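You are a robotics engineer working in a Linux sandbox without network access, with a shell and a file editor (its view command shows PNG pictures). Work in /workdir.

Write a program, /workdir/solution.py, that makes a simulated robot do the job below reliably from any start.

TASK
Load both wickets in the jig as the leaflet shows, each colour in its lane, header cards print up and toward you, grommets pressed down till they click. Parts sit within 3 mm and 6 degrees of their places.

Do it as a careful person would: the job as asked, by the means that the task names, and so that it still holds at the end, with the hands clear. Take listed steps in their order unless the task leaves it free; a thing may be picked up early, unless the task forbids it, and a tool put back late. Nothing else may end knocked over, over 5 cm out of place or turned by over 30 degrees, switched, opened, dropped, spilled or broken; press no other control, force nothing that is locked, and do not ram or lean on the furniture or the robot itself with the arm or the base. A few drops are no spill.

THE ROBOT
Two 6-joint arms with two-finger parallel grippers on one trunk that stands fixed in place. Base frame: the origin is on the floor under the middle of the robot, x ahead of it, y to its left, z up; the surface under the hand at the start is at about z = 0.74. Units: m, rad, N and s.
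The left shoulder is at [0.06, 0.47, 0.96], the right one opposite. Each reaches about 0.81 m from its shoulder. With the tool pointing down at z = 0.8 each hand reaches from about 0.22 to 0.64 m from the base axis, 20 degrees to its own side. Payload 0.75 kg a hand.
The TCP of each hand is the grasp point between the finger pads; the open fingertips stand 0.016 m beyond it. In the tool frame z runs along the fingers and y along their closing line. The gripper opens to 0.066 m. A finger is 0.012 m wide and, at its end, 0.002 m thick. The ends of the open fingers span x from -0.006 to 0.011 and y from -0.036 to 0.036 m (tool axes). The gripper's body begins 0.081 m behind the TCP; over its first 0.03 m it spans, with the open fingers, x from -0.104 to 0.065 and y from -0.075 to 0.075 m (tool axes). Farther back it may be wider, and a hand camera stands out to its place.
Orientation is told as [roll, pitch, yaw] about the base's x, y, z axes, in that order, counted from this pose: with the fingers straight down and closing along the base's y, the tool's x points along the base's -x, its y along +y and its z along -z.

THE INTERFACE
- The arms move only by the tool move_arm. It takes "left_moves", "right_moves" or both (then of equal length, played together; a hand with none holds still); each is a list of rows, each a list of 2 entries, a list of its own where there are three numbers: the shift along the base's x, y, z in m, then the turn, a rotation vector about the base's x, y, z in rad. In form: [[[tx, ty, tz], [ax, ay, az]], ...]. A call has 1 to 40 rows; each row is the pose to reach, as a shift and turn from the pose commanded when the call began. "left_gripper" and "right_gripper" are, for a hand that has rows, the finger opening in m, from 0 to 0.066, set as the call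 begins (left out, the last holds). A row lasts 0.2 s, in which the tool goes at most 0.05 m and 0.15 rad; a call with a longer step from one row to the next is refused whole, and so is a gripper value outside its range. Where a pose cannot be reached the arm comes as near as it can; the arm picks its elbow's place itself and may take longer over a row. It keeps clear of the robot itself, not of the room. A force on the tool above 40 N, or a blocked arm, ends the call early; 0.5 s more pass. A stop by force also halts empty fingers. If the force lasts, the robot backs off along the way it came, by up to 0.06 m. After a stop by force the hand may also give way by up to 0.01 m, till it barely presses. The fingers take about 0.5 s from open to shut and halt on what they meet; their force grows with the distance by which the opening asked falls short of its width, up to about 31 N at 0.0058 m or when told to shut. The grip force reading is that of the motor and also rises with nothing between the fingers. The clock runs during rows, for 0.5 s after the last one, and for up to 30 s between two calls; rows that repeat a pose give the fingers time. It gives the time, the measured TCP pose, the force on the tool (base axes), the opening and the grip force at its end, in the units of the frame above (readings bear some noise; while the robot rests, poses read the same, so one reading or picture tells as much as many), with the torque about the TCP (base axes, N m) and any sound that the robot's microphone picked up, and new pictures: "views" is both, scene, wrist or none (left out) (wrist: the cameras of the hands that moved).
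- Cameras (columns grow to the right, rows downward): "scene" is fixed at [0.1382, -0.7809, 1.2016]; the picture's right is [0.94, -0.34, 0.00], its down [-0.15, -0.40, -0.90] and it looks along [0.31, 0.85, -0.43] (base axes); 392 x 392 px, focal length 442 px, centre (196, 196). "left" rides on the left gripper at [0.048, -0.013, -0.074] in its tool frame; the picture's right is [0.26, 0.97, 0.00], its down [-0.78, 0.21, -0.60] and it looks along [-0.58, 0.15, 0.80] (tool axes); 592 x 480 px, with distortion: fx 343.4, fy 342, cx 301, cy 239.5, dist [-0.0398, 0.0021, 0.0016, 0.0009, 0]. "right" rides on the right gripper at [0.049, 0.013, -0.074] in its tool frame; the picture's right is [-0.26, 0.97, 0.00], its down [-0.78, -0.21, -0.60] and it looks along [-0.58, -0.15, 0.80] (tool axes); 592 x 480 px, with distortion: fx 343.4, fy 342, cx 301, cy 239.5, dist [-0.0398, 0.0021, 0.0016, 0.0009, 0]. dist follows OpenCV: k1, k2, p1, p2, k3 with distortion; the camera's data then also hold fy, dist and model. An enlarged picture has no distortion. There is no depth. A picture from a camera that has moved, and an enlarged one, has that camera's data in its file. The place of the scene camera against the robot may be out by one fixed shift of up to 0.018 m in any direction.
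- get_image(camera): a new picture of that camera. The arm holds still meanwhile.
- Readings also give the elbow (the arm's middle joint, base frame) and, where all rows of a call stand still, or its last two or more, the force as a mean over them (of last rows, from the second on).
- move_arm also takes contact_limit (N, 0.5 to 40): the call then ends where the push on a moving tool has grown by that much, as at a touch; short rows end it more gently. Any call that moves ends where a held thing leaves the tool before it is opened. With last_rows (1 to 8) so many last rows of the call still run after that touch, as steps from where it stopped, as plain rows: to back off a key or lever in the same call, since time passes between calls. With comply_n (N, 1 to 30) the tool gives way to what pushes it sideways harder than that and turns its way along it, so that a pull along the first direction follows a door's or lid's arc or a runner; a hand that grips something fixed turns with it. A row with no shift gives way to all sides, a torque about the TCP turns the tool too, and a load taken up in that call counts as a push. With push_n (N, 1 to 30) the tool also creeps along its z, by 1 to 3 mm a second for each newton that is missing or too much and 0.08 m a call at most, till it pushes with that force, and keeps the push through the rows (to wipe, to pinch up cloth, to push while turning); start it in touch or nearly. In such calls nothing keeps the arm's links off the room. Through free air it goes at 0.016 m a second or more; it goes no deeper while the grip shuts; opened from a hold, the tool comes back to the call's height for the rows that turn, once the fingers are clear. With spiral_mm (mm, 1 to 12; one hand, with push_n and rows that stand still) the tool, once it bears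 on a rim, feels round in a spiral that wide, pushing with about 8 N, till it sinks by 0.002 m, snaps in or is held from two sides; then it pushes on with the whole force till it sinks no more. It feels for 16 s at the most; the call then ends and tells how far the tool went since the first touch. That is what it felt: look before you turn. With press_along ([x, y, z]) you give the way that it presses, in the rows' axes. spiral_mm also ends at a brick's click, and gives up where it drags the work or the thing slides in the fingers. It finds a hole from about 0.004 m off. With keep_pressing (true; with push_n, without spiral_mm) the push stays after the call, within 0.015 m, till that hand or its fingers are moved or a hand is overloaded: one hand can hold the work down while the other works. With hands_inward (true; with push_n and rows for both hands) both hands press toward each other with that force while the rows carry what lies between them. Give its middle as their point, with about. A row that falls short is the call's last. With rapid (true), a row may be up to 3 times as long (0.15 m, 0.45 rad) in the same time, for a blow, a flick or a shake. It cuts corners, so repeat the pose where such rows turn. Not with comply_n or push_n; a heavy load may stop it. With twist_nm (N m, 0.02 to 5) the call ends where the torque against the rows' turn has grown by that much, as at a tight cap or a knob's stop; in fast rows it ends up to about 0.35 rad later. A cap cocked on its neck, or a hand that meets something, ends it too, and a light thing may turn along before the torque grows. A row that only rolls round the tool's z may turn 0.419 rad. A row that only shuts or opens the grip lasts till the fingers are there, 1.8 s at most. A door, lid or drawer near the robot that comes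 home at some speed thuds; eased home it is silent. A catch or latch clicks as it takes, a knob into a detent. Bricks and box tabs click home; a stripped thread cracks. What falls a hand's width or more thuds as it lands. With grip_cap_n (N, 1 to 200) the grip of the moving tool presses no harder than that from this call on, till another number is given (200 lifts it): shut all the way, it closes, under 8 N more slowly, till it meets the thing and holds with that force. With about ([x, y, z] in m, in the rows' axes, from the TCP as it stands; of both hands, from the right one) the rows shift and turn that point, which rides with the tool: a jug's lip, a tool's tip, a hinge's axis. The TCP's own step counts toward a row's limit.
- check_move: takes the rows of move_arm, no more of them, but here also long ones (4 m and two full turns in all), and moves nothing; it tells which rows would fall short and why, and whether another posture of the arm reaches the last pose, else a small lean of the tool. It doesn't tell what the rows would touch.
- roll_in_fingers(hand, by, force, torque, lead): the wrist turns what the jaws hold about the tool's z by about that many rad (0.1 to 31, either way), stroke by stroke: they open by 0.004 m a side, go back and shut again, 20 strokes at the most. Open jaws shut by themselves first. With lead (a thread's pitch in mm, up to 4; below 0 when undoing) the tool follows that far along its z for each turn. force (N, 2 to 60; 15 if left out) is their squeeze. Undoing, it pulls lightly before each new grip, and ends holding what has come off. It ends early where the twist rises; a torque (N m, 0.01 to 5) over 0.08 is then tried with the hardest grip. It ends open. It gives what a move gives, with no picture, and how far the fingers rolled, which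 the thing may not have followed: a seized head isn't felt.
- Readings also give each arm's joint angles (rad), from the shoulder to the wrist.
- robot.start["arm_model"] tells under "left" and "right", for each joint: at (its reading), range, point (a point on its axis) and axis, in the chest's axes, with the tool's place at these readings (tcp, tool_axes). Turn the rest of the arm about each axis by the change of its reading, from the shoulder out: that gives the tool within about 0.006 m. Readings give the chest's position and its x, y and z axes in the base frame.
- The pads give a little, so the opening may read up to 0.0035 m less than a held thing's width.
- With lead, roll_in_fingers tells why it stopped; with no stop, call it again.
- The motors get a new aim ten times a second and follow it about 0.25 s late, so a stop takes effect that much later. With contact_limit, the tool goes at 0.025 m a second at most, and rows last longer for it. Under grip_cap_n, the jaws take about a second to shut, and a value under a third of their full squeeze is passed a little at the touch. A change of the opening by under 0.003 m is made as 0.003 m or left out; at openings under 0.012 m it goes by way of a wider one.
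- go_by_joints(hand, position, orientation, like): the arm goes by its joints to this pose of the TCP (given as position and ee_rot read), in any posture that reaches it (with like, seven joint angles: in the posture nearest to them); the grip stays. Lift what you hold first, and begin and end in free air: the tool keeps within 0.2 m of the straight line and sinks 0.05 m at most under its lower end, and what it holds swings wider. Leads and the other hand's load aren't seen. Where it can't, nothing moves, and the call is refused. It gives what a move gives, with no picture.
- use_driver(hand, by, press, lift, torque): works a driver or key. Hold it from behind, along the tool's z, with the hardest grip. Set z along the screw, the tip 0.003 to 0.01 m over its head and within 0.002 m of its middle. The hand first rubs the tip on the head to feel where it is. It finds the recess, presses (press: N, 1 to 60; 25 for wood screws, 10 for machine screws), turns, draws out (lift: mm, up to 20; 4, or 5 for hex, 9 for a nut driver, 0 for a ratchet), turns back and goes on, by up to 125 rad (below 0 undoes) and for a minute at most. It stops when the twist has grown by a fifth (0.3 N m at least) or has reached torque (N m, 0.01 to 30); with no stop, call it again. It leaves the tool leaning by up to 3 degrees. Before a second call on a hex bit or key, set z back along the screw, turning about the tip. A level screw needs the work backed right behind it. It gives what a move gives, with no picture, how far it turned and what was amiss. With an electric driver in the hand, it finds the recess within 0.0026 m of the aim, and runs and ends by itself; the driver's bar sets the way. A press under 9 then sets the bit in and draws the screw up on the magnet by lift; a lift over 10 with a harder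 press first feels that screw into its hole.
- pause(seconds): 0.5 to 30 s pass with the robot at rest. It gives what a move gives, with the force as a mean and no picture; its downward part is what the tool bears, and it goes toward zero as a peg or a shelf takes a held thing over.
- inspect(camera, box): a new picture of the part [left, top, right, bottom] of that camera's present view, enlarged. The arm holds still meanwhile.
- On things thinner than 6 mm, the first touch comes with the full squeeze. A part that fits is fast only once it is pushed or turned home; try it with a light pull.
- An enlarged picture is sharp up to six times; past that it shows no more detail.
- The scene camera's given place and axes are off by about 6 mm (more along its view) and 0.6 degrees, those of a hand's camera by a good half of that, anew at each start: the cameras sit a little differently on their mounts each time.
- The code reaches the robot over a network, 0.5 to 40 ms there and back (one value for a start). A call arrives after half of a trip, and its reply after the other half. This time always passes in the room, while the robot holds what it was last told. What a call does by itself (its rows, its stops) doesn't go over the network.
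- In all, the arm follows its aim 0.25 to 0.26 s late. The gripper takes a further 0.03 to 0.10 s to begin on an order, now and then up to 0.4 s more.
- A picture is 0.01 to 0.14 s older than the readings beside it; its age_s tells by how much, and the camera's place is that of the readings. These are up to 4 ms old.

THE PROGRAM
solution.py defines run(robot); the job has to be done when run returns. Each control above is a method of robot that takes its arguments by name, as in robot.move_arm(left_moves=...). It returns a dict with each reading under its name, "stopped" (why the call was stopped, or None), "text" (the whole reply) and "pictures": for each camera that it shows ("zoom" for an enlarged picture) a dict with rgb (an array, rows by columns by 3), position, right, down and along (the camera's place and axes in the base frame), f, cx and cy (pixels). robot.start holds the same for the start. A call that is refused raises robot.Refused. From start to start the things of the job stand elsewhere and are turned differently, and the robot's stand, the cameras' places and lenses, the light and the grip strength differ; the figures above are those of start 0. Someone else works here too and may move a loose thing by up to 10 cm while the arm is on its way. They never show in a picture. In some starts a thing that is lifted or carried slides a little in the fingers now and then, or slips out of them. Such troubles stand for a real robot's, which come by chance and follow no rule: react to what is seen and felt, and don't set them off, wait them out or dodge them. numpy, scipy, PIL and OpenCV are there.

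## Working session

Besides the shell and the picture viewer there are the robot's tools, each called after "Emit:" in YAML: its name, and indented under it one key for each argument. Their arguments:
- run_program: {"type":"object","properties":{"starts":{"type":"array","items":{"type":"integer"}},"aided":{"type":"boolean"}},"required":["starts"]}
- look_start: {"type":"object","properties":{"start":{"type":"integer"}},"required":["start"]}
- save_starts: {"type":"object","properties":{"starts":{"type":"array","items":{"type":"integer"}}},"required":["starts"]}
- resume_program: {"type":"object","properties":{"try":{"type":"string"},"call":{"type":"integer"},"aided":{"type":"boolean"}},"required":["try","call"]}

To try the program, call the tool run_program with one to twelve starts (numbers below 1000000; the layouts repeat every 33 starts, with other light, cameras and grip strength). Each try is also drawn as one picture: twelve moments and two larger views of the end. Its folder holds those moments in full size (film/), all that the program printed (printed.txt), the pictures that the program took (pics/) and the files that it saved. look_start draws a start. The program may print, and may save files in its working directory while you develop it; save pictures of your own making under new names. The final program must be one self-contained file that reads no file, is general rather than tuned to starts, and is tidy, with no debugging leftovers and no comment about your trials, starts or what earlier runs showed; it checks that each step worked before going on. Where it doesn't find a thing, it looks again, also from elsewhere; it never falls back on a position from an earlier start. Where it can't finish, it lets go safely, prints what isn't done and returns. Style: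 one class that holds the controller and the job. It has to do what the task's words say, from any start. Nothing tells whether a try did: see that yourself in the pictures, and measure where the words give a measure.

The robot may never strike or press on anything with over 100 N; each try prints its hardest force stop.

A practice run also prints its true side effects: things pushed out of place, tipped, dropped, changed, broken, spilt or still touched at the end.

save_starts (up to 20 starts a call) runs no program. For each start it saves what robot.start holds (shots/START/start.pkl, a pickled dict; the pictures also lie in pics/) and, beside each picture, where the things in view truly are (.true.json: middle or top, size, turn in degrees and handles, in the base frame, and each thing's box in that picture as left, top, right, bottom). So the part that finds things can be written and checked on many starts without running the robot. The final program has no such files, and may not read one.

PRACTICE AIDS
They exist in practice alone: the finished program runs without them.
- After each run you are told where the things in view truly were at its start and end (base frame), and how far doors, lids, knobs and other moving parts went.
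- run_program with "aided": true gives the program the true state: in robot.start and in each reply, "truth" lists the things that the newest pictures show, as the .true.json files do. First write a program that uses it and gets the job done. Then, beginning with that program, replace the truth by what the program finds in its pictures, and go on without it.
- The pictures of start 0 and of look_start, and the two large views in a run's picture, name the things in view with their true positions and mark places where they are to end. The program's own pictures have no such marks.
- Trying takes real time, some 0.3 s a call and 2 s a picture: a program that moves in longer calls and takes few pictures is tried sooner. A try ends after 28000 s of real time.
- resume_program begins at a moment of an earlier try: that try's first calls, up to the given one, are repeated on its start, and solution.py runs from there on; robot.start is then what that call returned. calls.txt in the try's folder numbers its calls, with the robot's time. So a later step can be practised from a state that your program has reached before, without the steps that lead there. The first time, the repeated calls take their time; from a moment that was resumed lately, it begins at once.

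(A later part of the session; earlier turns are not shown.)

```bash
cd /workdir && sed -n 800,1100p dev/core.py
```

```text
            arm.mount = arm.given_mount @ frame(values[12:15], values[15:])

        def residuals(values):
            adopt(values)
            cameras = np.where(of_jig[:, None, None], self.tool(arm, q), np.eye(4)) @ arm.mount
            errors = np.einsum("nij,nj->ni", weight, twist(inverse(cameras @ seen) @ seat))
            errors /= (1 + (errors ** 2).sum(1, keepdims=True) / 36) ** 0.25
            return np.append(errors, (values - expected) / doubts)

        start = np.concatenate([twist(arm.base), arm.offsets, twist(inverse(arm.given_mount) @ arm.mount)])
        adopt(least_squares(residuals, start, x_scale=1e-3, max_nfev=30).x)

    def find_jig(self, arm):
        """Looks for the jig with an arm that isn't calibrated yet, and ties the arm to the jig's frame."""
        known = self.of_kind("jig")
        middle = np.array((-0.07, 0, 0) if known else (0.44, 0.04, 0))
        for x, y, yaw in ((0, 0, 0), (0, 0.1, 0.3), (0, -0.12, -0.3), (0.06, 0, -0.6 * arm.outward)):
            view = self.look_at(arm, middle + (x, y, 0), 0.40, yaw, -0.3)
            if view is None:
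                continue
            self.learn_table_colour(view)
            if not arm.sightings:
                tool = self.tool(arm, view.q)
                fit = self.locate("fingers", tool, [view], [0.003] * 3 + [0.008] * 3, tool @ frame(TIP))
                if fit.support < 0.6:
                    continue
                self.note_sighting(view, "fingers", fit)
            area = [middle[:2] - 0.35, middle[:2] + 0.35]
            for guess in [np.eye(4)] if known else self.candidates("jig", [view], area, 0, 1):
                fit = self.locate("jig", guess, [view], (0.012, 0.012, 0.012, 0.03, 0.03, 0.05), without=known)
                if fit.support > 0.7 and fit.count > 80 and abs(heading(fit.pose)) < 0.6:
                    change = inverse(fit.pose)
                    arm.base, view.camera = change @ arm.base, change @ view.camera
                    fit.pivot, fit.pose = change @ fit.pivot, np.eye(4)
                    self.note_sighting(view, "jig", fit)
                    if not known:
                        self.add("jig", np.eye(4))
                        for other in self.arms:
                            other.base = arm.base
                    return view
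        raise Trouble("the jig wasn't found")

    def sight_jig(self, view, doubt):
        """Adds a view's sight of the jig to the calibration; doubt is how far (m) it may be from its place."""
        spread = np.array([1, 1, 0.7, 2, 2, 3]) * doubt
        fit = self.locate("jig", np.eye(4), [view], spread, without=self.of_kind("jig"))
        if fit.support > 0.6 and fit.count > 60:
            self.note_sighting(view, "jig", fit)
            return True
        return False

    def prepare_arm(self, arm):
        """Calibrates an arm on views of the jig from many sides. Returns the views."""
        views, sighted = [self.find_jig(arm)], 1
        for x, y, distance, yaw, lean in ((-0.06, 0, 0.30, -30, -10), (-0.04, 0, 0.26, -70, 0), (-0.03, 0.03, 0.24, -20, 20),
                                          (-0.02, 0.02, 0.22, 25, 0), (-0.06, 0.03, 0.27, 70, -15), (-0.05, 0, 0.26, 140, -35),
                                          (-0.01, -0.02, 0.22, -50, 25), (0, 0.04, 0.21, 0, -5),
                                          (-0.05, 0, 0.32, 10, 10), (-0.05, 0, 0.30, -50, -20), (-0.05, 0.05, 0.28, 45, -20)):
            view = self.look_at(arm, (x, y * arm.outward, JIG_TOP), distance, np.radians(yaw) * arm.outward, np.radians(lean))
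            if view and self.sight_jig(view, 0.008 if sighted < 4 else 0.003):
                views.append(view)
                sighted += 1
            if sighted == 9:
                break
        if sighted < 6:
            raise Trouble(f"the {arm.side} arm couldn't be calibrated")
        for view in views:
            view.camera = self.tool(arm, view.q) @ arm.mount
        return views

    def overview(self, arm, turn=0.0):
        """Views of this arm's half of the table."""
        spots = ((0.33, 0.04), (0.56, 0.04), (0.57, 0.24), (0.33, 0.26), (0.33, 0.47), (0.54, 0.44))
        views = [self.look_at(arm, apply(arm.base, (x, y * arm.outward + 0.03, TABLE_Z)), 0.38, turn, -0.35) for x, y in spots]
        return [view for view in views if view]

    # ---------------------------------------------------------------- survey

    def exposure(self, view, kind, pose, solids):
        """How well a view shows a thing: the nearer and the more complete, the better."""
        points = self.visible_edges(view, kind, pose, solids[:0], 12)[0]
        local = apply(inverse(view.camera) @ pose, points)
        shown = sample(view.free, project(view, local)[None])[0] * (local[:, 2] > 0.02)
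        return np.mean(shown * ~hidden(view.camera[:3, 3], apply(pose, points), solids)) ** 3 / length(local).mean()

    def recognise(self, kind, guess, views, doubt, without=()):
        """Fits a level thing, either way round, to the views that show it best. None unless it fits well."""
        solids = self.solids(without)
        views = sorted(views, key=lambda view: -self.exposure(view, kind, guess, solids))[:3]
        middle = frame(BOXES[kind].mean(0))
        ways = [guess, guess @ middle @ spin(2, np.pi) @ inverse(middle)][:1 + (kind in FLAT)]
        turn = {"grommet": 1e-4, "holder": 25 * doubt, "header": 25 * doubt}.get(kind, 8 * doubt)
        fits = [self.locate(kind, way, views, (doubt, doubt, 0.0015, 0.005, 0.005, turn), without=without) for way in ways]
        fit = max(fits, key=lambda fit: fit.merit)
        return fit if fit.support > 0.5 and fit.count > 20 and fit.colour > 0.4 else None

    def taken(self, kind, pose):
        """Whether a thing at this pose would lie over, under or in a known thing other than a support."""
        middle = apply(pose, BOXES[kind].mean(0))
        for thing in self.things:
            spot, (low, high) = apply(inverse(thing.pose), middle), BOXES[thing.kind]
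            if (spot > low).all() and (spot < high).all():
                return True
            if thing.kind == kind and not thing.placed and (spot > low)[:2].all() and (spot < high)[:2].all():
                return True
        return False

    def add(self, kind, pose):
        """Notes a thing."""
        self.things.append(Record(kind=kind, pose=pose, placed=False))
        return self.things[-1]

    def forget(self, thing):
        """Strikes a thing that isn't where it was; a wicket may have gone together with its holder."""
        self.last_seen = apply(thing.pose, BOXES[thing.kind].mean(0)) * (1, 1, 0)
        gone = [thing] + [holder for holder in self.of_kind("holder")
                          if thing.kind == "wicket" and length(holder.pose[:3, 3] - thing.pose[:3, 3]) < 0.01]
        self.things = [other for other in self.things if not any(other is item for item in gone)]

    def missing(self):
        """The kinds of which too few things are known."""
        return [kind for kind, count in COUNTS.items() if len(self.of_kind(kind)) < count]

    def survey(self, views, area=TABLE):
        """Adds the missing things that show in the views."""
        for kind in filter(COLOURS.get, self.missing()):
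            leaflet = kind == "leaflet"
            guesses = [guess for height in ((REST_TOP, 0) if kind in CARDS else (0,))
                       for guess in self.candidates(kind, views, BEHIND_JIG if leaflet else area, height, COUNTS[kind] + 2)
                       if not self.taken(kind, guess) and (not leaflet or abs(heading(guess)) < 0.6)]
            fits = [self.recognise(kind, guess, views, 0.012 if leaflet else 0.004) for guess in guesses]
            for fit in sorted(filter(None, fits), key=lambda fit: -fit.merit):
                if kind in self.missing() and not self.taken(kind, fit.pose):
                    self.add(kind, fit.pose)
        for holder in self.of_kind("holder"):
            guess = raised(holder.pose, SLOT_FLOOR)
            if "wicket" in self.missing() and not self.taken("wicket", guess):
                wicket = self.add("wicket", guess)
                middle, yaw = apply(guess, (0, 0, 0.04)), wrap(2 * heading(guess)) / 2
                view = self.look_at(self.nearest_arm(middle), middle, 0.22, yaw, -0.2)
                if not (view and self.measure(wicket, view, 0.002)):
                    self.things.pop()

    def nearest_arm(self, point):
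        return min(self.arms, key=lambda arm: length(apply(arm.base, arm.shoulder) - point))

    def search(self):
        """Looks for the missing things: around where one was last seen, then all over, from changing sides."""
        if self.missing() and self.last_seen is not None:
            arm = self.nearest_arm(self.last_seen)
            views = [self.look_at(arm, self.last_seen + (x, y, 0), 0.3, yaw, -0.3)
                     for x, y, yaw in ((0.05, 0, 0), (-0.03, 0.06, 0.5), (-0.03, -0.06, -0.5))]
            self.survey([view for view in views if view], self.last_seen[:2] + [[-0.25], [0.25]])
        self.last_seen = None
        while self.missing() and self.sweeps:
            yaw = self.sweeps.pop(0)
            self.survey([view for arm in self.arms for view in self.overview(arm, yaw * arm.outward)])

    # ---------------------------------------------------------------- planning

    @staticmethod
    def ways(kind):
        """The turns under which a part stays the same."""
        return spin(2, np.radians(np.arange(0, 360, {"grommet": 15, "wicket": 180}.get(kind, 360))))

    def holds(self, kind):
        """The ways to hold a part: tool poses in its frame, widths, costs and whether the camera faces the holes."""
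        leans, around = np.radians(np.arange(-50, 51, 5)), np.radians(np.arange(0, 360, 15))
        if kind == "grommet":
            rows = grid([0], [0], [0.0065], around, leans, [0.014], [0])
        elif kind == "wicket":
            rows = np.vstack([grid([0], [0], [0.05, 0.068], [0, np.pi], leans, [0.036], [0]),
                              grid([0], [LEG_Y, -LEG_Y], [0.05, 0.068], around, leans, [0.004], [1.5])])
        else:
            middle = BOXES[kind][:, 0].mean()
            along = [0.004] if kind == "header" else np.arange(-0.06, 0.061, 0.015)
            rows = grid(middle + np.array(along), [0], [0.004 if kind in WADS else -0.002], [0, np.pi], leans, [0.056], [0])
            rows[:, 2] += 0.005 * abs(np.sin(rows[:, 4]))
            rows[:, 6] = ((rows[:, 0] - middle) / 0.035) ** 2
        yaws, leans, widths, costs = rows[:, 3:].T
        poses = frame(rows[:, :3]) @ spin(2, yaws) @ spin(1, -leans) @ DOWN @ frame(-TIP)
        own = np.array([planes(block) for block in blocks(kind)])
        usable = self.room_for_hand(poses, widths, own, floor=-1) > 0.001
        return Record(poses=poses[usable], widths=widths[usable], costs=(costs + 2 * leans ** 2 + 12 * leans ** 4)[usable],
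                      facing=((yaws == 0) | (kind not in FLAT))[usable])

    @staticmethod
    def gape(width):
        """The opening with which the fingers pass a part of this width."""
        return min(width + 0.012, OPEN)

    def room_for_hand(self, poses, widths, solids, floor=0.0):
        """The clearance of the hand at each pose, its fingers opened to pass these widths."""
        gaps = np.zeros(len(poses))
        for width in np.unique(widths):
            gaps[widths == width] = self.clearance(poses[widths == width], self.hand_spheres(self.gape(width)), solids, floor)
        return gaps

    def strain(self, arm, kind, poses, holds, solids=None):
        """The cost of each hold (columns) on a part at each pose (rows); infinite where it can't be had."""
        tools = poses[:, None] @ holds.poses
        q, room = self.joints_for(arm, tools)
        costs = np.where(room > 0, 0.02 / (abs(room) + 0.02) + 0.05 * q[..., 5] ** 2 + 0.4 / q[..., 2] ** 4, np.inf)
        if solids is not None:
            rows, columns = np.nonzero(room > 0)
            tools, widths = raised(tools[rows, columns], 0.003 * (kind in CARDS)), holds.widths[columns]
            gaps = np.minimum(*(self.room_for_hand(raised(tools, rise), widths, solids) for rise in (0, 0.02)))
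            reachable = self.joints_for(arm, raised(tools, 0.06))[1] > 0
            costs[rows, columns] += np.where((gaps > 0) & reachable, 0.0005 / (gaps + 0.0005), np.inf)
        return costs

    def spots(self, kind, solids):
        """Free places on the table or the jig at which a part can be put down, and the costs of their crampedness."""
        base, middle = self.arms[0].base, BOXES[kind].mean(0) * (1, 1, 0)
        spots = self.random.uniform((0.2, -0.3, -np.pi), (0.55, 0.4, np.pi), (12000, 3))
        poses = frame(apply(base, spots * (1, 1, 0)) * (1, 1, 0), spots * (0, 0, 1)) @ frame(-middle)
        outlines = apply(poses, corners(BOXES[kind]))
        on_jig = ((outlines > BOXES["jig"][0]) & (outlines < BOXES["jig"][1]))[..., :2].all((1, 2))
        poses[on_jig, 2, 3] = JIG_TOP
        spheres = self.part_spheres(kind, np.eye(4))
        gaps = self.clearance(poses, spheres, solids, floor=-1)
        if on_jig.any():
            gaps[on_jig] = self.clearance(poses[on_jig], spheres, solids[1:], floor=-1)
        free = np.flatnonzero((gaps > 0.008) & (apply(inverse(base), outlines)[..., 0].min(1) > TABLE_FRONT))[:1500]
        return poses[free], 0.01 / gaps[free]

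    def plan(self, thing, place, later=None):
        """The cheapest way to take a part to its place, straight or by a spot where it is put down first.

        With later, the solids that will be there when the part is due, it is only put down for now.
        """
        kind, holds, now = thing.kind, self.holds(thing.kind), self.solids(without=[thing])
        then = now if later is None else np.concatenate([now, later])
        ways, routes, picks, sets = self.ways(kind), [], {}, {}
        for arm in self.arms:
            ends = self.strain(arm, kind, place.pose @ ways, holds, then) + np.where(holds.facing, 0, np.inf)
            picks[arm.side] = holds.costs + self.strain(arm, kind, thing.pose[None], holds, now)[0]
            sets[arm.side] = holds.costs + ends.min(0)
            costs = picks[arm.side] + ends + (0 if later is None else np.inf)
            way, hold = np.unravel_index(costs.argmin(), costs.shape)
            routes.append(Record(cost=costs.min(), arm=arm, hold=hold, way=ways[way], spot=None))
        if kind != "wicket" and min(route.cost for route in routes) > DETOUR + 1:
            spots, cramped = self.spots(kind, then)
            for giver, taker in product(self.arms if len(spots) else [], repeat=2):
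                chosen = np.arange(len(spots))
                for obstacles in (None, then):
                    first, second = (self.via(arm, kind, spots[chosen], holds, costs[arm.side], obstacles)
                                     for arm, costs in ((giver, picks), (taker, sets)))
                    costs = first.min(1) + second.min(1) + cramped[chosen] + length(spots[chosen, :3, 3] - thing.pose[:3, 3])
                    best = np.argsort(costs)[:80]
                    chosen = chosen[best]
                routes.append(Record(cost=costs[best[0]] + DETOUR, arm=giver, hold=first[best[0]].argmin(), spot=spots[chosen[0]]))
        route = min(routes, key=lambda route: route.cost)
        route.thing, route.width, route.hold = thing, holds.widths[route.hold], holds.poses[route.hold]
        return route

    def choose(self, place):
        """The route of the loose part that suits a place: parts go to places in the same order from right to left."""
        things = sorted((thing for thing in self.of_kind(place.kind) if not thing.placed), key=lambda thing: thing.pose[1, 3])
        rank = sum(other.kind == place.kind and not other.thing and other.pose[1, 3] < place.pose[1, 3] for other in self.places)
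        routes = [self.plan(thing, place) for thing in things]
        handicaps = [length(thing.pose[:3, 3] - place.pose[:3, 3]) if place.kind in WADS else 10 * abs(n - rank)
                     for n, thing in enumerate(things)]
        if min((route.cost for route in routes), default=np.inf) == np.inf:
            raise Trouble(f"no {place.kind} can be reached")
        return routes[np.argmin([route.cost + handicap for route, handicap in zip(routes, handicaps)])]

    def far_grommet(self):
        """A route that brings near a grommet which the loaded jig would put out of easy reach, or None."""
        later = np.array([planes(apply(place.pose, block)) for place in self.places[:-4] for block in blocks(place.kind)])
        holds = self.holds("grommet")
        for thing, place in zip(*(sorted(group, key=lambda item: item.pose[1, 3])
                                  for group in (self.of_kind("grommet"), self.places[-4:]))):
            now = self.solids(without=[thing])
            costs = [min((holds.costs + self.strain(arm, "grommet", thing.pose[None], holds, solids)).min() for arm in self.arms)
                     for solids in (now, np.concatenate([now, later]))]
            if costs[1] > costs[0] + 1:
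                route = self.plan(thing, place, later)
                if route.cost < np.inf:
                    return route
        return None

    def via(self, arm, kind, spots, holds, costs, solids):
        """The costs of the holds with the strain at each spot added; only the cheapest holds are tried."""
        tried = np.argsort(costs)[:40]
        total = np.full((len(spots), len(costs)), np.inf)
        some = Record(poses=holds.poses[tried], widths=holds.widths[tried])
        total[:, tried] = costs[tried] + self.strain(arm, kind, spots, some, solids)
        return total

    # ---------------------------------------------------------------- handling

    def go_over(self, arm, pose, opening=None):
        """Travels to a tool pose in free air."""
        self.take_turn(arm)
        self.travel(arm, self.joints_for(arm, pose)[0], opening)

    def measure(self, thing, view, doubt):
        """Measures a resting thing anew. False if it doesn't show where it was."""
        turn = 1e-4 if thing.kind == "grommet" else doubt / length(BOXES[thing.kind][0, :2])
        tilt = 0.02 if thing.kind == "wicket" else 0.005
```

```bash
cd /workdir && sed -n 1100,1371p dev/core.py; cat dev/harness.py dev/e2.py dev/build.py dev/ckpt.py
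```

```text
        tilt = 0.02 if thing.kind == "wicket" else 0.005
        fit = self.locate(thing.kind, thing.pose, [view], (doubt, doubt, 0.0015, tilt, tilt, turn), without=[thing])
        if fit.support < 0.6 or fit.count < 15 or fit.colour < 0.4:
            return False
        thing.pose = fit.pose
        return True

    def pick(self, route):
        """Takes a part up and measures how it sits in the fingers."""
        arm, thing, hold = route.arm, route.thing, route.hold
        clear = BOXES[thing.kind][1, 2] - apply(hold, TIP)[2] + 0.02
        self.go_over(arm, raised(thing.pose @ hold, clear + 0.01), OPEN)
        for doubt in (0.003, 0.001):
            self.settle(arm, raised(thing.pose @ hold, clear))
            if not self.measure(thing, self.look(arm), doubt):
                self.forget(thing)
                raise Trouble(f"the {thing.kind} isn't where it was")
        pose = thing.pose @ hold
        if thing.kind in CARDS and abs(thing.pose[2, 3] - REST_TOP) > 0.005:
            pose = raised(pose, 0.0015)  # on a bare top the fingertips can't pass under the card
        self.set_fingers(arm, self.gape(route.width))
        self.approach(arm, raised(pose, 0.005), TIP, 0.0008)
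        self.sink(arm, pose, TIP)
        self.set_fingers(arm, 0, SQUEEZE.get(thing.kind, 200))
        if not route.width - 0.0045 < arm.opening < route.width + 0.002:
            self.forget(thing)
            raise Trouble(f"the fingers missed the {thing.kind}")
        arm.grip = inverse(self.tool(arm)) @ thing.pose
        arm.grip[1, 3] = inverse(hold)[1, 3]
        arm.held, arm.width = thing, arm.opening
        self.rise(arm, 0.035, 0.005)
        self.check_grip(arm, self.look(arm))

    def check_grip(self, arm, view):
        """Measures how the held part sits in the fingers."""
        thing, tool = arm.held, self.tool(arm, view.q)
        force = self.reply[arm.side + "_grip_force"] * (thing.kind == "grommet")
        squash = inverse(arm.grip) @ np.diag([1, 1 - SQUASH * force, 1, 1]) @ arm.grip
        fits = []
        for spread in ((0.002, 0.0007, 0.002, 0.015, 0.04, 0.015), (0.005, 0.001, 0.005, 0.04, 0.25, 0.04)):
            fits.append(self.locate(thing.kind, thing.pose @ squash, [view], spread, tool @ frame(TIP), [thing]))
            if fits[0].support > 0.75:
                break
        fit = max(fits, key=lambda fit: fit.merit)
        if fit.support < 0.5:
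            raise Trouble(f"the {thing.kind} doesn't show in the fingers")
        thing.pose = fit.pose @ np.linalg.inv(squash)
        arm.grip = inverse(tool) @ thing.pose

    def lower(self, arm, pose):
        """Brings the held part to just over a pose, or as near to it as the fingertips allow."""
        tips = apply(pose @ inverse(arm.grip), finger_blocks(arm.opening)[:2].reshape(-1, 3))
        bottom = apply(pose, corners(BOXES[arm.held.kind]))[:, 2].min()
        pose = raised(pose, max(bottom - tips[:, 2].min(), 0)) @ inverse(arm.grip)
        middle = apply(arm.grip, BOXES[arm.held.kind].mean(0))
        self.glide(arm, raised(pose, 0.003), 0.004)
        for _ in range(6):
            self.trim(arm, pose, middle, 0.0007, 5)
            if self.miss(arm, pose, middle)[2] > -0.002:
                return
            self.nod(arm, -0.002)

    def press(self, arm, pose):
        """Pushes the tool down toward a pose, harder step by step, till a click is heard."""
        point, clicked = arm.grip[:3, 3], False
        for force in range(0, 34, 3):
            q = self.joints_for(arm, raised(pose, max(-self.miss(arm, pose, point)[2] - 0.005, 0)))[0]
            push = -force * self.jacobian(arm, q, point)[2] / STIFFNESS
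            self.follow(arm, self.commands(arm, [q], push)[1:] * 2, 0.004)
            clicked = "click" in self.reply["text"]
            if clicked:
                break
        self.follow(arm, [arm.q + self.lead(arm.q, 0)], 0.01)
        return clicked

    def let_go(self, arm):
        """Opens the fingers and draws them up clear of the part."""
        arm.held = None
        self.set_fingers(arm, self.gape(arm.opening + 0.002))
        self.nod(arm, 0.006)
        self.rise(arm, 0.045)
        self.set_fingers(arm, OPEN)

    def put_down(self, arm, spot):
        """Puts the held part down at a free spot."""
        self.go_over(arm, raised(spot, 0.03) @ inverse(arm.grip))
        with suppress(Trouble):
            self.check_grip(arm, self.look(arm))
        self.settle(arm, raised(spot, 0.012) @ inverse(arm.grip))
        self.lower(arm, spot)
        thing = arm.held
        self.let_go(arm)
        thing.pose = spot

    def set_aside(self, arm):
        """Puts the held part down wherever it can be taken up afresh."""
        kind, solids = arm.held.kind, self.solids(without=[arm.held])
        spots, cramped = self.spots(kind, solids)
        hold = Record(poses=inverse(arm.grip)[None], widths=np.array([arm.opening]))
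        costs = self.strain(arm, kind, spots, hold, solids)[:, 0] + cramped
        self.rise(arm, max(0.1 - arm.held.pose[2, 3], 0))
        self.put_down(arm, spots[costs.argmin()])

    def measure_wicket(self, lane, view):
        """Measures how a wicket stands in its slot, from all views since it was last touched."""
        lane.views.append(view)
        guess = lane.wicket.pose
        fit = self.locate("wicket", guess, lane.views, (0.0007, 0.0005, 0.0007, 0.02, 0.04, 0.02), guess, [lane.wicket])
        if fit.support > 0.5 and fit.count > 10:
            lane.wicket.pose = fit.pose

    def mouth(self, place, way):
        """The pose at which a part begins to go onto the legs or into the slot."""
        if place.kind == "wicket":
            return raised(place.pose, JIG_TOP - SLOT_FLOOR) @ way
        wicket = place.lane.wicket.pose
        turn = wrap(2 * heading(wicket)) / 2
        leg = (place.pose[1, 3] - place.lane.y) * np.sign(wicket[1, 1])
        return frame(apply(wicket, (0, leg, BOXES["wicket"][1, 2])), (0, 0, turn)) @ way

    def aim(self, arm, place, way):
        """Holds the part where the camera sees it beside its target, measures both, and gives the mouth."""
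        kind, mouth = place.kind, self.mouth(place, way)
        ahead = -(mouth @ inverse(arm.grip))[:3, 0] * (1, 1, 0)
        ahead /= length(ahead)
        if kind in FLAT:
            height = max(mouth[2, 3] - 0.014 - BOXES[kind][1, 2], place.pose[2, 3] + 0.012)
            beside = frame((0, 0, height - mouth[2, 3]) - 0.032 * ahead) @ mouth
        else:
            beside = frame(0.014 * ahead + (0, 0, 0.008)) @ mouth
        self.go_over(arm, raised(beside, mouth[2, 3] + 0.02 - beside[2, 3]) @ inverse(arm.grip))
        self.settle(arm, beside @ inverse(arm.grip))
        view = self.look(arm)
        self.check_grip(arm, view)
        if kind == "wicket":
            fit = self.locate("jig", np.eye(4), [view], (0.001, 0.001, 0.0007, 0.002, 0.002, 0.003), mouth, self.of_kind("jig"))
            return fit.pose @ mouth if fit.support > 0.6 else mouth
        self.measure_wicket(place.lane, view)
        mouth = self.mouth(place, way)
        self.rise(arm, mouth[2, 3] + 0.012 - arm.held.pose[2, 3])
        return mouth

    def thread(self, arm, mouth):
        """Feeds the held part through its mouth in short steps, kept on its line till it is guided or stalls."""
        pose, point = mouth @ inverse(arm.grip), arm.grip[:3, 3]
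        self.settle(arm, raised(pose, 0.008), point)
        arc = arm.base[:3, :3] @ self.jacobian(arm, arm.q, point)[:3, 1]
        lowest, stalls = np.inf, 0
        while stalls < 5:
            height = -self.miss(arm, pose, point)[2]
            if height < -0.005:
                return
            lowest, stalls = (height, 0) if height < lowest - 0.0005 else (lowest, stalls + 1)
            if height > -0.002:
                line = frame(arc / arc[2] * (height + 0.001)) @ pose
                self.trim(arm, line, point, 0.0005 + 0.1 * max(height - 0.002, 0), 8 if height > 0.001 else 1)
            self.nod(arm, -0.002)

    def insert(self, arm, place, way):
        """Threads the held part into its place and lets go."""
        thing = arm.held
        for _ in range(8):
            mouth = self.aim(arm, place, way)
            self.thread(arm, mouth)
            place.lane.views = []
            self.check_grip(arm, self.look(arm))
            if thing.pose[2, 3] < mouth[2, 3] - 0.003:
                break
            self.nod(arm, 0.012)
            self.rise(arm, 0.012)
        else:
            raise Trouble(f"the {thing.kind} doesn't go in")
        self.lower(arm, place.pose @ way)
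        if thing.kind == "grommet":
            self.set_fingers(arm, 0)
            self.press(arm, place.pose @ way @ inverse(arm.grip))
        self.let_go(arm)
        thing.pose, thing.placed, place.thing = place.pose @ way, True, thing
        if thing.kind == "wicket":
            place.lane.wicket = thing
        view = self.look(arm)
        self.measure_wicket(place.lane, view)
        if thing.kind != "wicket":
            self.measure(thing, view, 0.001)

    # ---------------------------------------------------------------- the job

    def read_lanes(self, views):
        """Lays out the places of all parts in the leaflet's order; the labels tell each lane's colour."""
        def blueness(y):
            spots = LABEL[0] + (0, y, 0) + grid(np.linspace(0.1, 0.9, 5), np.linspace(0.1, 0.9, 9), [0]) * (LABEL[1] - LABEL[0])
            return sum(sample(self.likeness(view, "blue") - self.likeness(view, "pink"),
                              project(view, apply(inverse(view.camera), spots))[None]).sum() for view in views)

        blue = max((LANE_Y, -LANE_Y), key=blueness)
        self.lanes = [Record(y=y, colour=colour, wicket=None, views=[]) for y, colour in zip((blue, -blue), WADS)]
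        self.places, height = [], SLOT_FLOOR
        for layer in ("wicket", "backing", "wad", "wad", "header", "grommet"):
            for lane, leg in product(self.lanes, (LEG_Y, -LEG_Y) if layer == "grommet" else (0,)):
                kind = lane.colour if layer == "wad" else layer
                self.places.append(Record(kind=kind, lane=lane, pose=frame((0, lane.y + leg, height)), thing=None))
            height = JIG_TOP if layer == "wicket" else height + BOXES[kind][1, 2]

    def get_ready(self):
        """Calibrates both arms and finds all things."""
        views = []
        for arm in self.arms:
            self.anchor(arm)
        for arm in self.arms:
            views += self.prepare_arm(arm) + self.overview(arm)
        self.read_lanes(views)
        self.survey(views)
        self.search()
        for card in self.of_kind("backing"):
            self.add("rest", card.pose @ frame((-0.03, 0, -REST_TOP)))

    def recover(self):
        """Frees the hands after a trouble, and looks for what has gone astray."""
        for arm in self.arms:
            if arm.held and arm.opening < arm.width / 2:
                self.forget(arm.held)
                arm.held = None
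            if arm.held:
                self.set_aside(arm)
            elif arm.opening < OPEN - 0.003:
                self.let_go(arm)
        self.search()

    def persist(self, step, *arguments):
        """Repeats a step till it tells that it is done."""
        for _ in range(10):
            try:
                self.recover()
                if step(*arguments):
                    return
            except Trouble as trouble:
                print("Trouble:", trouble)
        raise Trouble("too many troubles")

    def fetch_grommet(self):
        """Brings one far grommet near. True when there is none."""
        route = self.far_grommet()
        if route:
            self.pick(route)
            self.put_down(route.arm, route.spot)
        return not route

    def fill(self, place):
        """Takes a part to a place, or to a spot on the way there. True when it is in."""
        route = self.choose(place)
        self.pick(route)
        if route.spot is None:
            self.insert(route.arm, place, route.way)
        else:
            self.put_down(route.arm, route.spot)
        return bool(place.thing)

    def run(self):
        """Does the whole job."""
        try:
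            self.get_ready()
            self.persist(self.fetch_grommet)
            for place in self.places:
                self.persist(self.fill, place)
        except Trouble as trouble:
            print("Giving up:", trouble)
        for arm in self.arms:
            self.park(arm)


def run(robot):
    WicketLoader(robot).run()


# ======================= DEV HARNESS =======================
import pickle, time, traceback, sys
np.set_printoptions(precision=4, suppress=True, linewidth=200)
class Tap:
    """logs all calls; pictures are stored in the run's pics folder anyway"""
    def __init__(s, robot):
        s._r = robot; s.start = robot.start; s.Refused = robot.Refused; s.log = [('start', {}, s.strip(robot.start))]
    def strip(s, r):
        d = dict(r); d['pictures'] = {k: {a: b for a, b in p.items() if a != 'rgb'} for k, p in r.get('pictures', {}).items()}
        return d
    def __getattr__(s, name):
        f = getattr(s._r, name)
        def g(**k):
            try: r = f(**k)
            except s.Refused as e:
                s.log.append((name, k, {'refused': str(e)})); print('REFUSED', name, e); raise
            s.log.append((name, k, s.strip(r)))
            if r.get('stopped'): print('  [%d] STOPPED' % (len(s.log) - 1), r['stopped'])
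            odd = [x[:120] for x in r.get('text', '').split('\n') if x and not x.startswith(('left', 'right', 'chest', 'time', 'truth', 'stopped'))]
            if odd: print('  [%d] TEXT' % (len(s.log) - 1), odd)
            return r
        return g
def draw(view, kind, pose, solids=np.zeros((0, 6, 4)), im=None, col=(0, 255, 0)):
    if im is None: im = np.ascontiguousarray(np.clip(view.image * (0.6 + 0.4 * view.free[..., None]), 0, 255).astype('u1'))
    P, D = WicketLoader.visible_edges(view, kind, pose, solids, 5)
    for u in project(view, apply(inverse(view.camera) @ pose, P)):
        if abs(u).max() < 2000: cv2.circle(im, (int(u[0] + .5), int(u[1] + .5)), 0, col, -1)
    return im
def desc(r):
    h=r.hold; x=-h[:3,0]; tip=apply(h,TIP)
    yaw=np.degrees(np.arctan2(-h[0,1],h[1,1])); lean=np.degrees(np.arcsin(x[2]))
    return '%s %s c%.1f y%.0f l%.0f at(%.0f,%.0f,%.0f)%s'%(r.thing.kind[:4],r.arm.side[0],r.cost,yaw,lean,*(tip*1e3),'' if r.spot is None else ' VIA(%.0f,%.0f,%.0f,%.0f)'%(*(r.spot[:3,3]*1e3),np.degrees(heading(r.spot))))
def six(T):
    d=twist(T); return '(%.1f %.1f %.1f|%.1f %.1f %.1f)'%(*(d[:3]*1e3),*np.degrees(d[3:]))
class Dev(WicketLoader):
    verbose = True
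    fits = None
    def n(s): return len(s.robot.log) - 1
    def look(s, arm):
        v = super().look(arm); v.n = s.n(); return v
    def locate(s, kind, guess, views, spread, *a, **k):
        t = time.time(); f = super().locate(kind, guess, views, spread, *a, **k)
        if s.fits is None: s.fits = []
        s.fits.append(dict(kind=kind, guess=guess, pose=f.pose, support=f.support, views=[(v.n, v.arm.side, v.camera.copy(), v.focal, v.centre) for v in views]))
        if s.verbose:
            print('  [%d] #%d %s %s s%.2f n%d c%.1f %s' % (s.n(), len(s.fits) - 1, sys._getframe(1).f_code.co_name[:9], kind[:4], f.support, f.count, f.colour, six(inverse(guess) @ f.pose)))
        return f
    def fill(s, place):
        s.verbose = place.kind in VERBOSE
        return super().fill(place)
    def pick(s, r):
        print('[%d] PICK' % s.n(), desc(r)); return super().pick(r)
    def thread(s, arm, mouth):
        n = s.n(); super().thread(arm, mouth)
        print('  [%d] thread x%d (%.1f %.1f %.1f)' % (s.n(), s.n() - n, *((arm.held.pose - mouth)[:3, 3] * 1e3)))
    def lower(s, arm, pose):
        n = s.n(); super().lower(arm, pose)
        print('  [%d] lower x%d (%.1f %.1f %.1f)' % (s.n(), s.n() - n, *((arm.held.pose - pose)[:3, 3] * 1e3)), s.reply[arm.side + '_wrist_force'])
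    def approach(s, arm, pose, point, tol):
        n = s.n(); super().approach(arm, pose, point, tol)
        if s.verbose: print('  [%d] approach x%d (%.1f %.1f %.1f)' % (s.n(), s.n() - n, *(-s.miss(arm, pose, point)[:3] * 1e3)))
    def glide(s, arm, pose, *a, **k):
        super().glide(arm, pose, *a, **k)
        who = sys._getframe(1).f_code.co_name
        if who == 'rise': who = sys._getframe(2).f_code.co_name
        if s.verbose and a and a[0] < 0.0045 and who not in ('approach', 'lower'): print('  [%d] %s (%.1f %.1f %.1f)' % (s.n(), who, *(-s.miss(arm, pose, arm.grip[:3, 3] if arm.held else TIP)[:3] * 1e3)))
    def follow(s, arm, *a, **k):
        super().follow(arm, *a, **k)
        if s.verbose and sys._getframe(1).f_code.co_name == 'press': print('  [%d] press' % s.n(), (arm.held.pose[:3, 3] * 1e3).round(1), s.reply[arm.side + '_wrist_force'], ((arm.command - arm.q) * 1e3).round())
    def set_fingers(s, arm, o, *a):
        super().set_fingers(arm, o, *a)
        if s.verbose and o == 0: print('  [%d] shut %.1f mm %.0f N' % (s.n(), arm.opening * 1e3, s.reply[arm.side + '_grip_force']))
_print = print; LINES = []
def print(*a): LINES.append(' '.join(map(str, a)))
def restore(tap):
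    import base64, zlib
    job = Dev.__new__(Dev); job.__dict__.update(pickle.loads(zlib.decompress(base64.b64decode(STATE)))); job.robot = tap
    for arm in job.arms: arm.rectify = Dev.describe_arm(arm.side, job.start0).rectify
    job.read(tap.start); job.get_ready = lambda: None; job.fetch_grommet = lambda: True
    fill = job.fill; job.fill = lambda place: bool(place.thing) or fill(place)
    return job
def run(robot):
    tap = Tap(robot); job = restore(tap) if 'STATE' in globals() else Dev(tap); t = time.time(); LINES.clear()
    try: experiment(job)
    except Exception: print(traceback.format_exc()); _print(LINES[-1][-600:])
    finally:
        if type(robot).__name__ == 'Fake': _print('\n'.join(LINES))
    _print('real %.0f s' % (time.time() - t), [x for x in LINES if x.startswith(('Trouble', 'Giving'))][:6])
    if type(robot).__name__ != 'Fake':
        open('dev.txt', 'w').write('\n'.join(LINES) + '\n')
        pickle.dump(dict(log=tap.log, fits=job.fits, extra=getattr(job, 'extra', None)), open('log.pkl', 'wb'))
    return job
VERBOSE = ('grommet',)
def experiment(job):
    job.verbose = False
    job.run()
    job.robot.get_image(camera='scene')
import sys
s=open('/workdir/dev/core.py').read()
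if len(sys.argv)>1: s+=open('/workdir/dev/harness.py').read()+open(f'/workdir/dev/{sys.argv[1]}.py').read()
if len(sys.argv)>2: s+='\nSTATE=%r\n'%open(f'/workdir/dev/state_{sys.argv[2]}.txt').read()
compile(s,'solution.py','exec'); open('/workdir/solution.py','w').write(s); print('built',len(s.splitlines()),'lines')
import sys,io,contextlib,base64,zlib,copy; sys.path.insert(0,'/workdir/dev')
from replay import *
run,call=sys.argv[1],int(sys.argv[2]); m=module(src=rundir(run)+'/solution.py')
old=m.WicketLoader.recover
def recover(s):
    if s.n()>=call:
        d={k:v for k,v in s.__dict__.items() if k not in ('robot','fits','reply','get_ready','fetch_grommet','fill')}
        if 'start0' not in d:
            st=s.robot.start; d['start0']=dict(st,pictures={k:dict(p,rgb=np.zeros(p['rgb'].shape,'u1')) for k,p in st['pictures'].items()})
        for a in s.arms: a.rectify=None; a.sightings=[]
        for l in s.lanes: l.views=[]
        open(f'/workdir/dev/state_{run}_{s.n()}.txt','w').write(base64.b64encode(zlib.compress(pickle.dumps(d))).decode())
        sys.stderr.write(f'checkpoint {run}_{s.n()}\n'); raise End
    old(s)
m.WicketLoader.recover=recover
with contextlib.redirect_stdout(io.StringIO()):
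    try: m.run(Fake(run))
    except End as e: sys.stderr.write(str(e))
```

```bash
cd /workdir && cat dev/replay.py dev/sf.py dev/t7.py dev/stats.py; ls shots | head -40; ls shots/0 shots/0/* | head -20; nproc
```

```text
import pickle, glob, sys, cv2, numpy as np
sys.path.insert(0,'/workdir/dev')
from util import mont
def rundir(run): return glob.glob(f'/workdir/runs/{run}')[0]
import functools, os
@functools.cache
def loadlog(run): return pickle.load(open(rundir(run)+'/log.pkl','rb'))
@functools.cache
def names(run):
    files=sorted({int(os.path.basename(f).split('_')[0]) for f in glob.glob(rundir(run)+'/pics/*.png')})
    ns=[i for i,l in enumerate(loadlog(run)['log']) if l[2].get('pictures')]
    assert len(ns)==len(files),(len(ns),len(files))
    return dict(zip(ns,files))
def picture(run,n,cam):
    return cv2.imread(f'{rundir(run)}/pics/{names(run)[n]:03d}_{cam}.png')[:,:,::-1].copy()
def reply(run,log,n):
    r=dict(log[n][2]); r['pictures']={k:dict(p,rgb=picture(run,n,k)) for k,p in r.get('pictures',{}).items()}; return r
class End(BaseException): pass
class Fake:
    offline=True
    class Refused(Exception): pass
    def __init__(s,run,stop=None):
        s.run=run; s.log=loadlog(run)['log']; s.i=0; s.start=reply(run,s.log,0); s.stop=stop or len(s.log)-1
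    def __getattr__(s,name):
        def g(**k):
            s.i+=1
            if s.i>s.stop or s.log[s.i][0]!=name: raise End(f'end at {s.i} {name}')
            if 'refused' in s.log[s.i][2]: raise s.Refused(s.log[s.i][2]['refused'])
            return reply(s.run,s.log,s.i)
        return g
def module(exp=None,src=None):
    import types
    m=types.ModuleType('sol')
    s=open(src).read() if src else open('/workdir/dev/core.py').read()+open('/workdir/dev/harness.py').read()+(open(f'/workdir/dev/{exp}.py').read() if exp else '')
    open('/tmp/sol.py','w').write(s)
    exec(compile(s,'/tmp/sol.py','exec'),m.__dict__); return m
def showfits(m,run,idx,cols=3,size=None,crop=None,fn='/workdir/dev/t.png',guess=False):
    D=loadlog(run); st=reply(run,D['log'],0); arms={s:m.WicketLoader.describe_arm(s,st) for s in m.SIDES}; ims=[];lab=[]
    for i in idx:
        f=D['fits'][i]
        for n,side,cam,focal,centre in f['views'][-2:]:
            im=cv2.remap(picture(run,n,side),*arms[side].rectify,cv2.INTER_CUBIC); v=m.Record(camera=cam,focal=focal,centre=centre)
            z=1
            if crop:
                c=m.project(v,m.apply(m.inverse(cam)@f['pose'],crop[1] if len(crop)>1 else m.BOXES[f['kind']].mean(0))); z=400/crop[0]
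                M=np.array([[z,0,200-z*c[0]],[0,z,200-z*c[1]]]); im=cv2.warpAffine(im,M,(400,400),flags=cv2.INTER_CUBIC); v.focal=focal*z; v.centre=centre*z+M[:,2]
            if guess: m.draw(v,f['kind'],f['guess'],im=im,col=(255,255,0))
            ims.append(m.draw(v,f['kind'],f['pose'],im=im)); lab.append('#%d [%d] %s %.2f'%(i,n,f['kind'],f['support']))
    mont(ims,cols,fn=fn,size=size,labels=lab)
import sys; sys.path.insert(0,'/workdir/dev')
from replay import *
run=sys.argv[1]; m=module(src=rundir(run)+'/solution.py')
crop=int(sys.argv[2]); idx=[int(x) for x in sys.argv[3].split(',')]
showfits(m,run,idx,cols=4 if crop else 3,crop=(crop,) if crop else None,guess=len(sys.argv)>4,size=None if crop else (444,360))
D=loadlog(run)
for i in idx:
    f=D['fits'][i]; n=f['views'][-1][0]; key={'blue':'blue','pink':'pink','wicket':'wicket','grommet':'grommet'}.get(f['kind'],f['kind'])
    print(i,n,m.six(f['pose']),[([round(1000*x) for x in t['centre']],t['yaw'],t['tilt']) for t in D['log'][n][2].get('truth',[]) if key in t['name']])
from t4 import *
desc=m.desc
def dry(job):
    out=[]
    for r in job.far_grommets():
        out.append('EARLY '+desc(r))
        if r.cost<np.inf: r.thing.pose=r.spot
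    for place in job.places:
        try:
          for k in range(3):
            r=job.choose(place)
            if r.cost>1.5: out.append(desc(r))
            if r.spot is None: break
            r.thing.pose=r.spot
          r.thing.pose=place.pose; r.thing.placed=True; place.thing=r.thing
        except m.Trouble as e: out.append('!!'+str(e))
    return out
if __name__=='__main__':
  for s in sys.argv[1:]:
    job,views,T=setup('014_start'+s); job.read_lanes(views); job.survey(views)
    for holder in job.of_kind("holder"): job.add("wicket", m.raised(holder.pose, m.SLOT_FLOOR))
    for card in job.of_kind("backing"): job.add("rest", card.pose @ m.frame((-0.03, 0, -m.REST_TOP)))
    t=time.time(); print(s,job.lanes[0].y,' | '.join(dry(job)),'%.0fs'%(time.time()-t))
import json, numpy as np
names=set()
for s in range(33):
    T={}
    for c in ['scene','left','right']:
        for t in json.load(open(f'shots/{s}/pics/000_{c}.true.json'))['things']:
            T[(t['name'],tuple(t['centre']))]=t
    out=[]
    for n in ['wire wicket','backing card','header card','blue bag wad','pink bag wad','rubber grommet']:
        out.append(n.split()[0][:4]+':'+' '.join('(%d,%d%s)'%(t['centre'][0]*1000,t['centre'][1]*1000,'' if 'gro' in n else ',%d'%((t['yaw']+90+180)%360-180)) for k,t in T.items() if k[0]==n))
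    print(s,' '.join(out))
    names|={(k[0],tuple(t['size']),tuple(t['foot_top_z']),t['tilt']) for k,t in T.items()}
for n in sorted(names): print(n)
0
1
10
11
12
13
14
15
16
17
18
19
2
20
21
22
23
24
25
26
27
28
29
3
30
31
32
4
5
6
7
8
9
shots/0/start.pkl

shots/0:
pics
start.pkl

shots/0/pics:
000_left.json
000_left.png
000_left.true.json
000_right.json
000_right.png
000_right.true.json
000_scene.json
000_scene.png
000_scene.true.json
2
```

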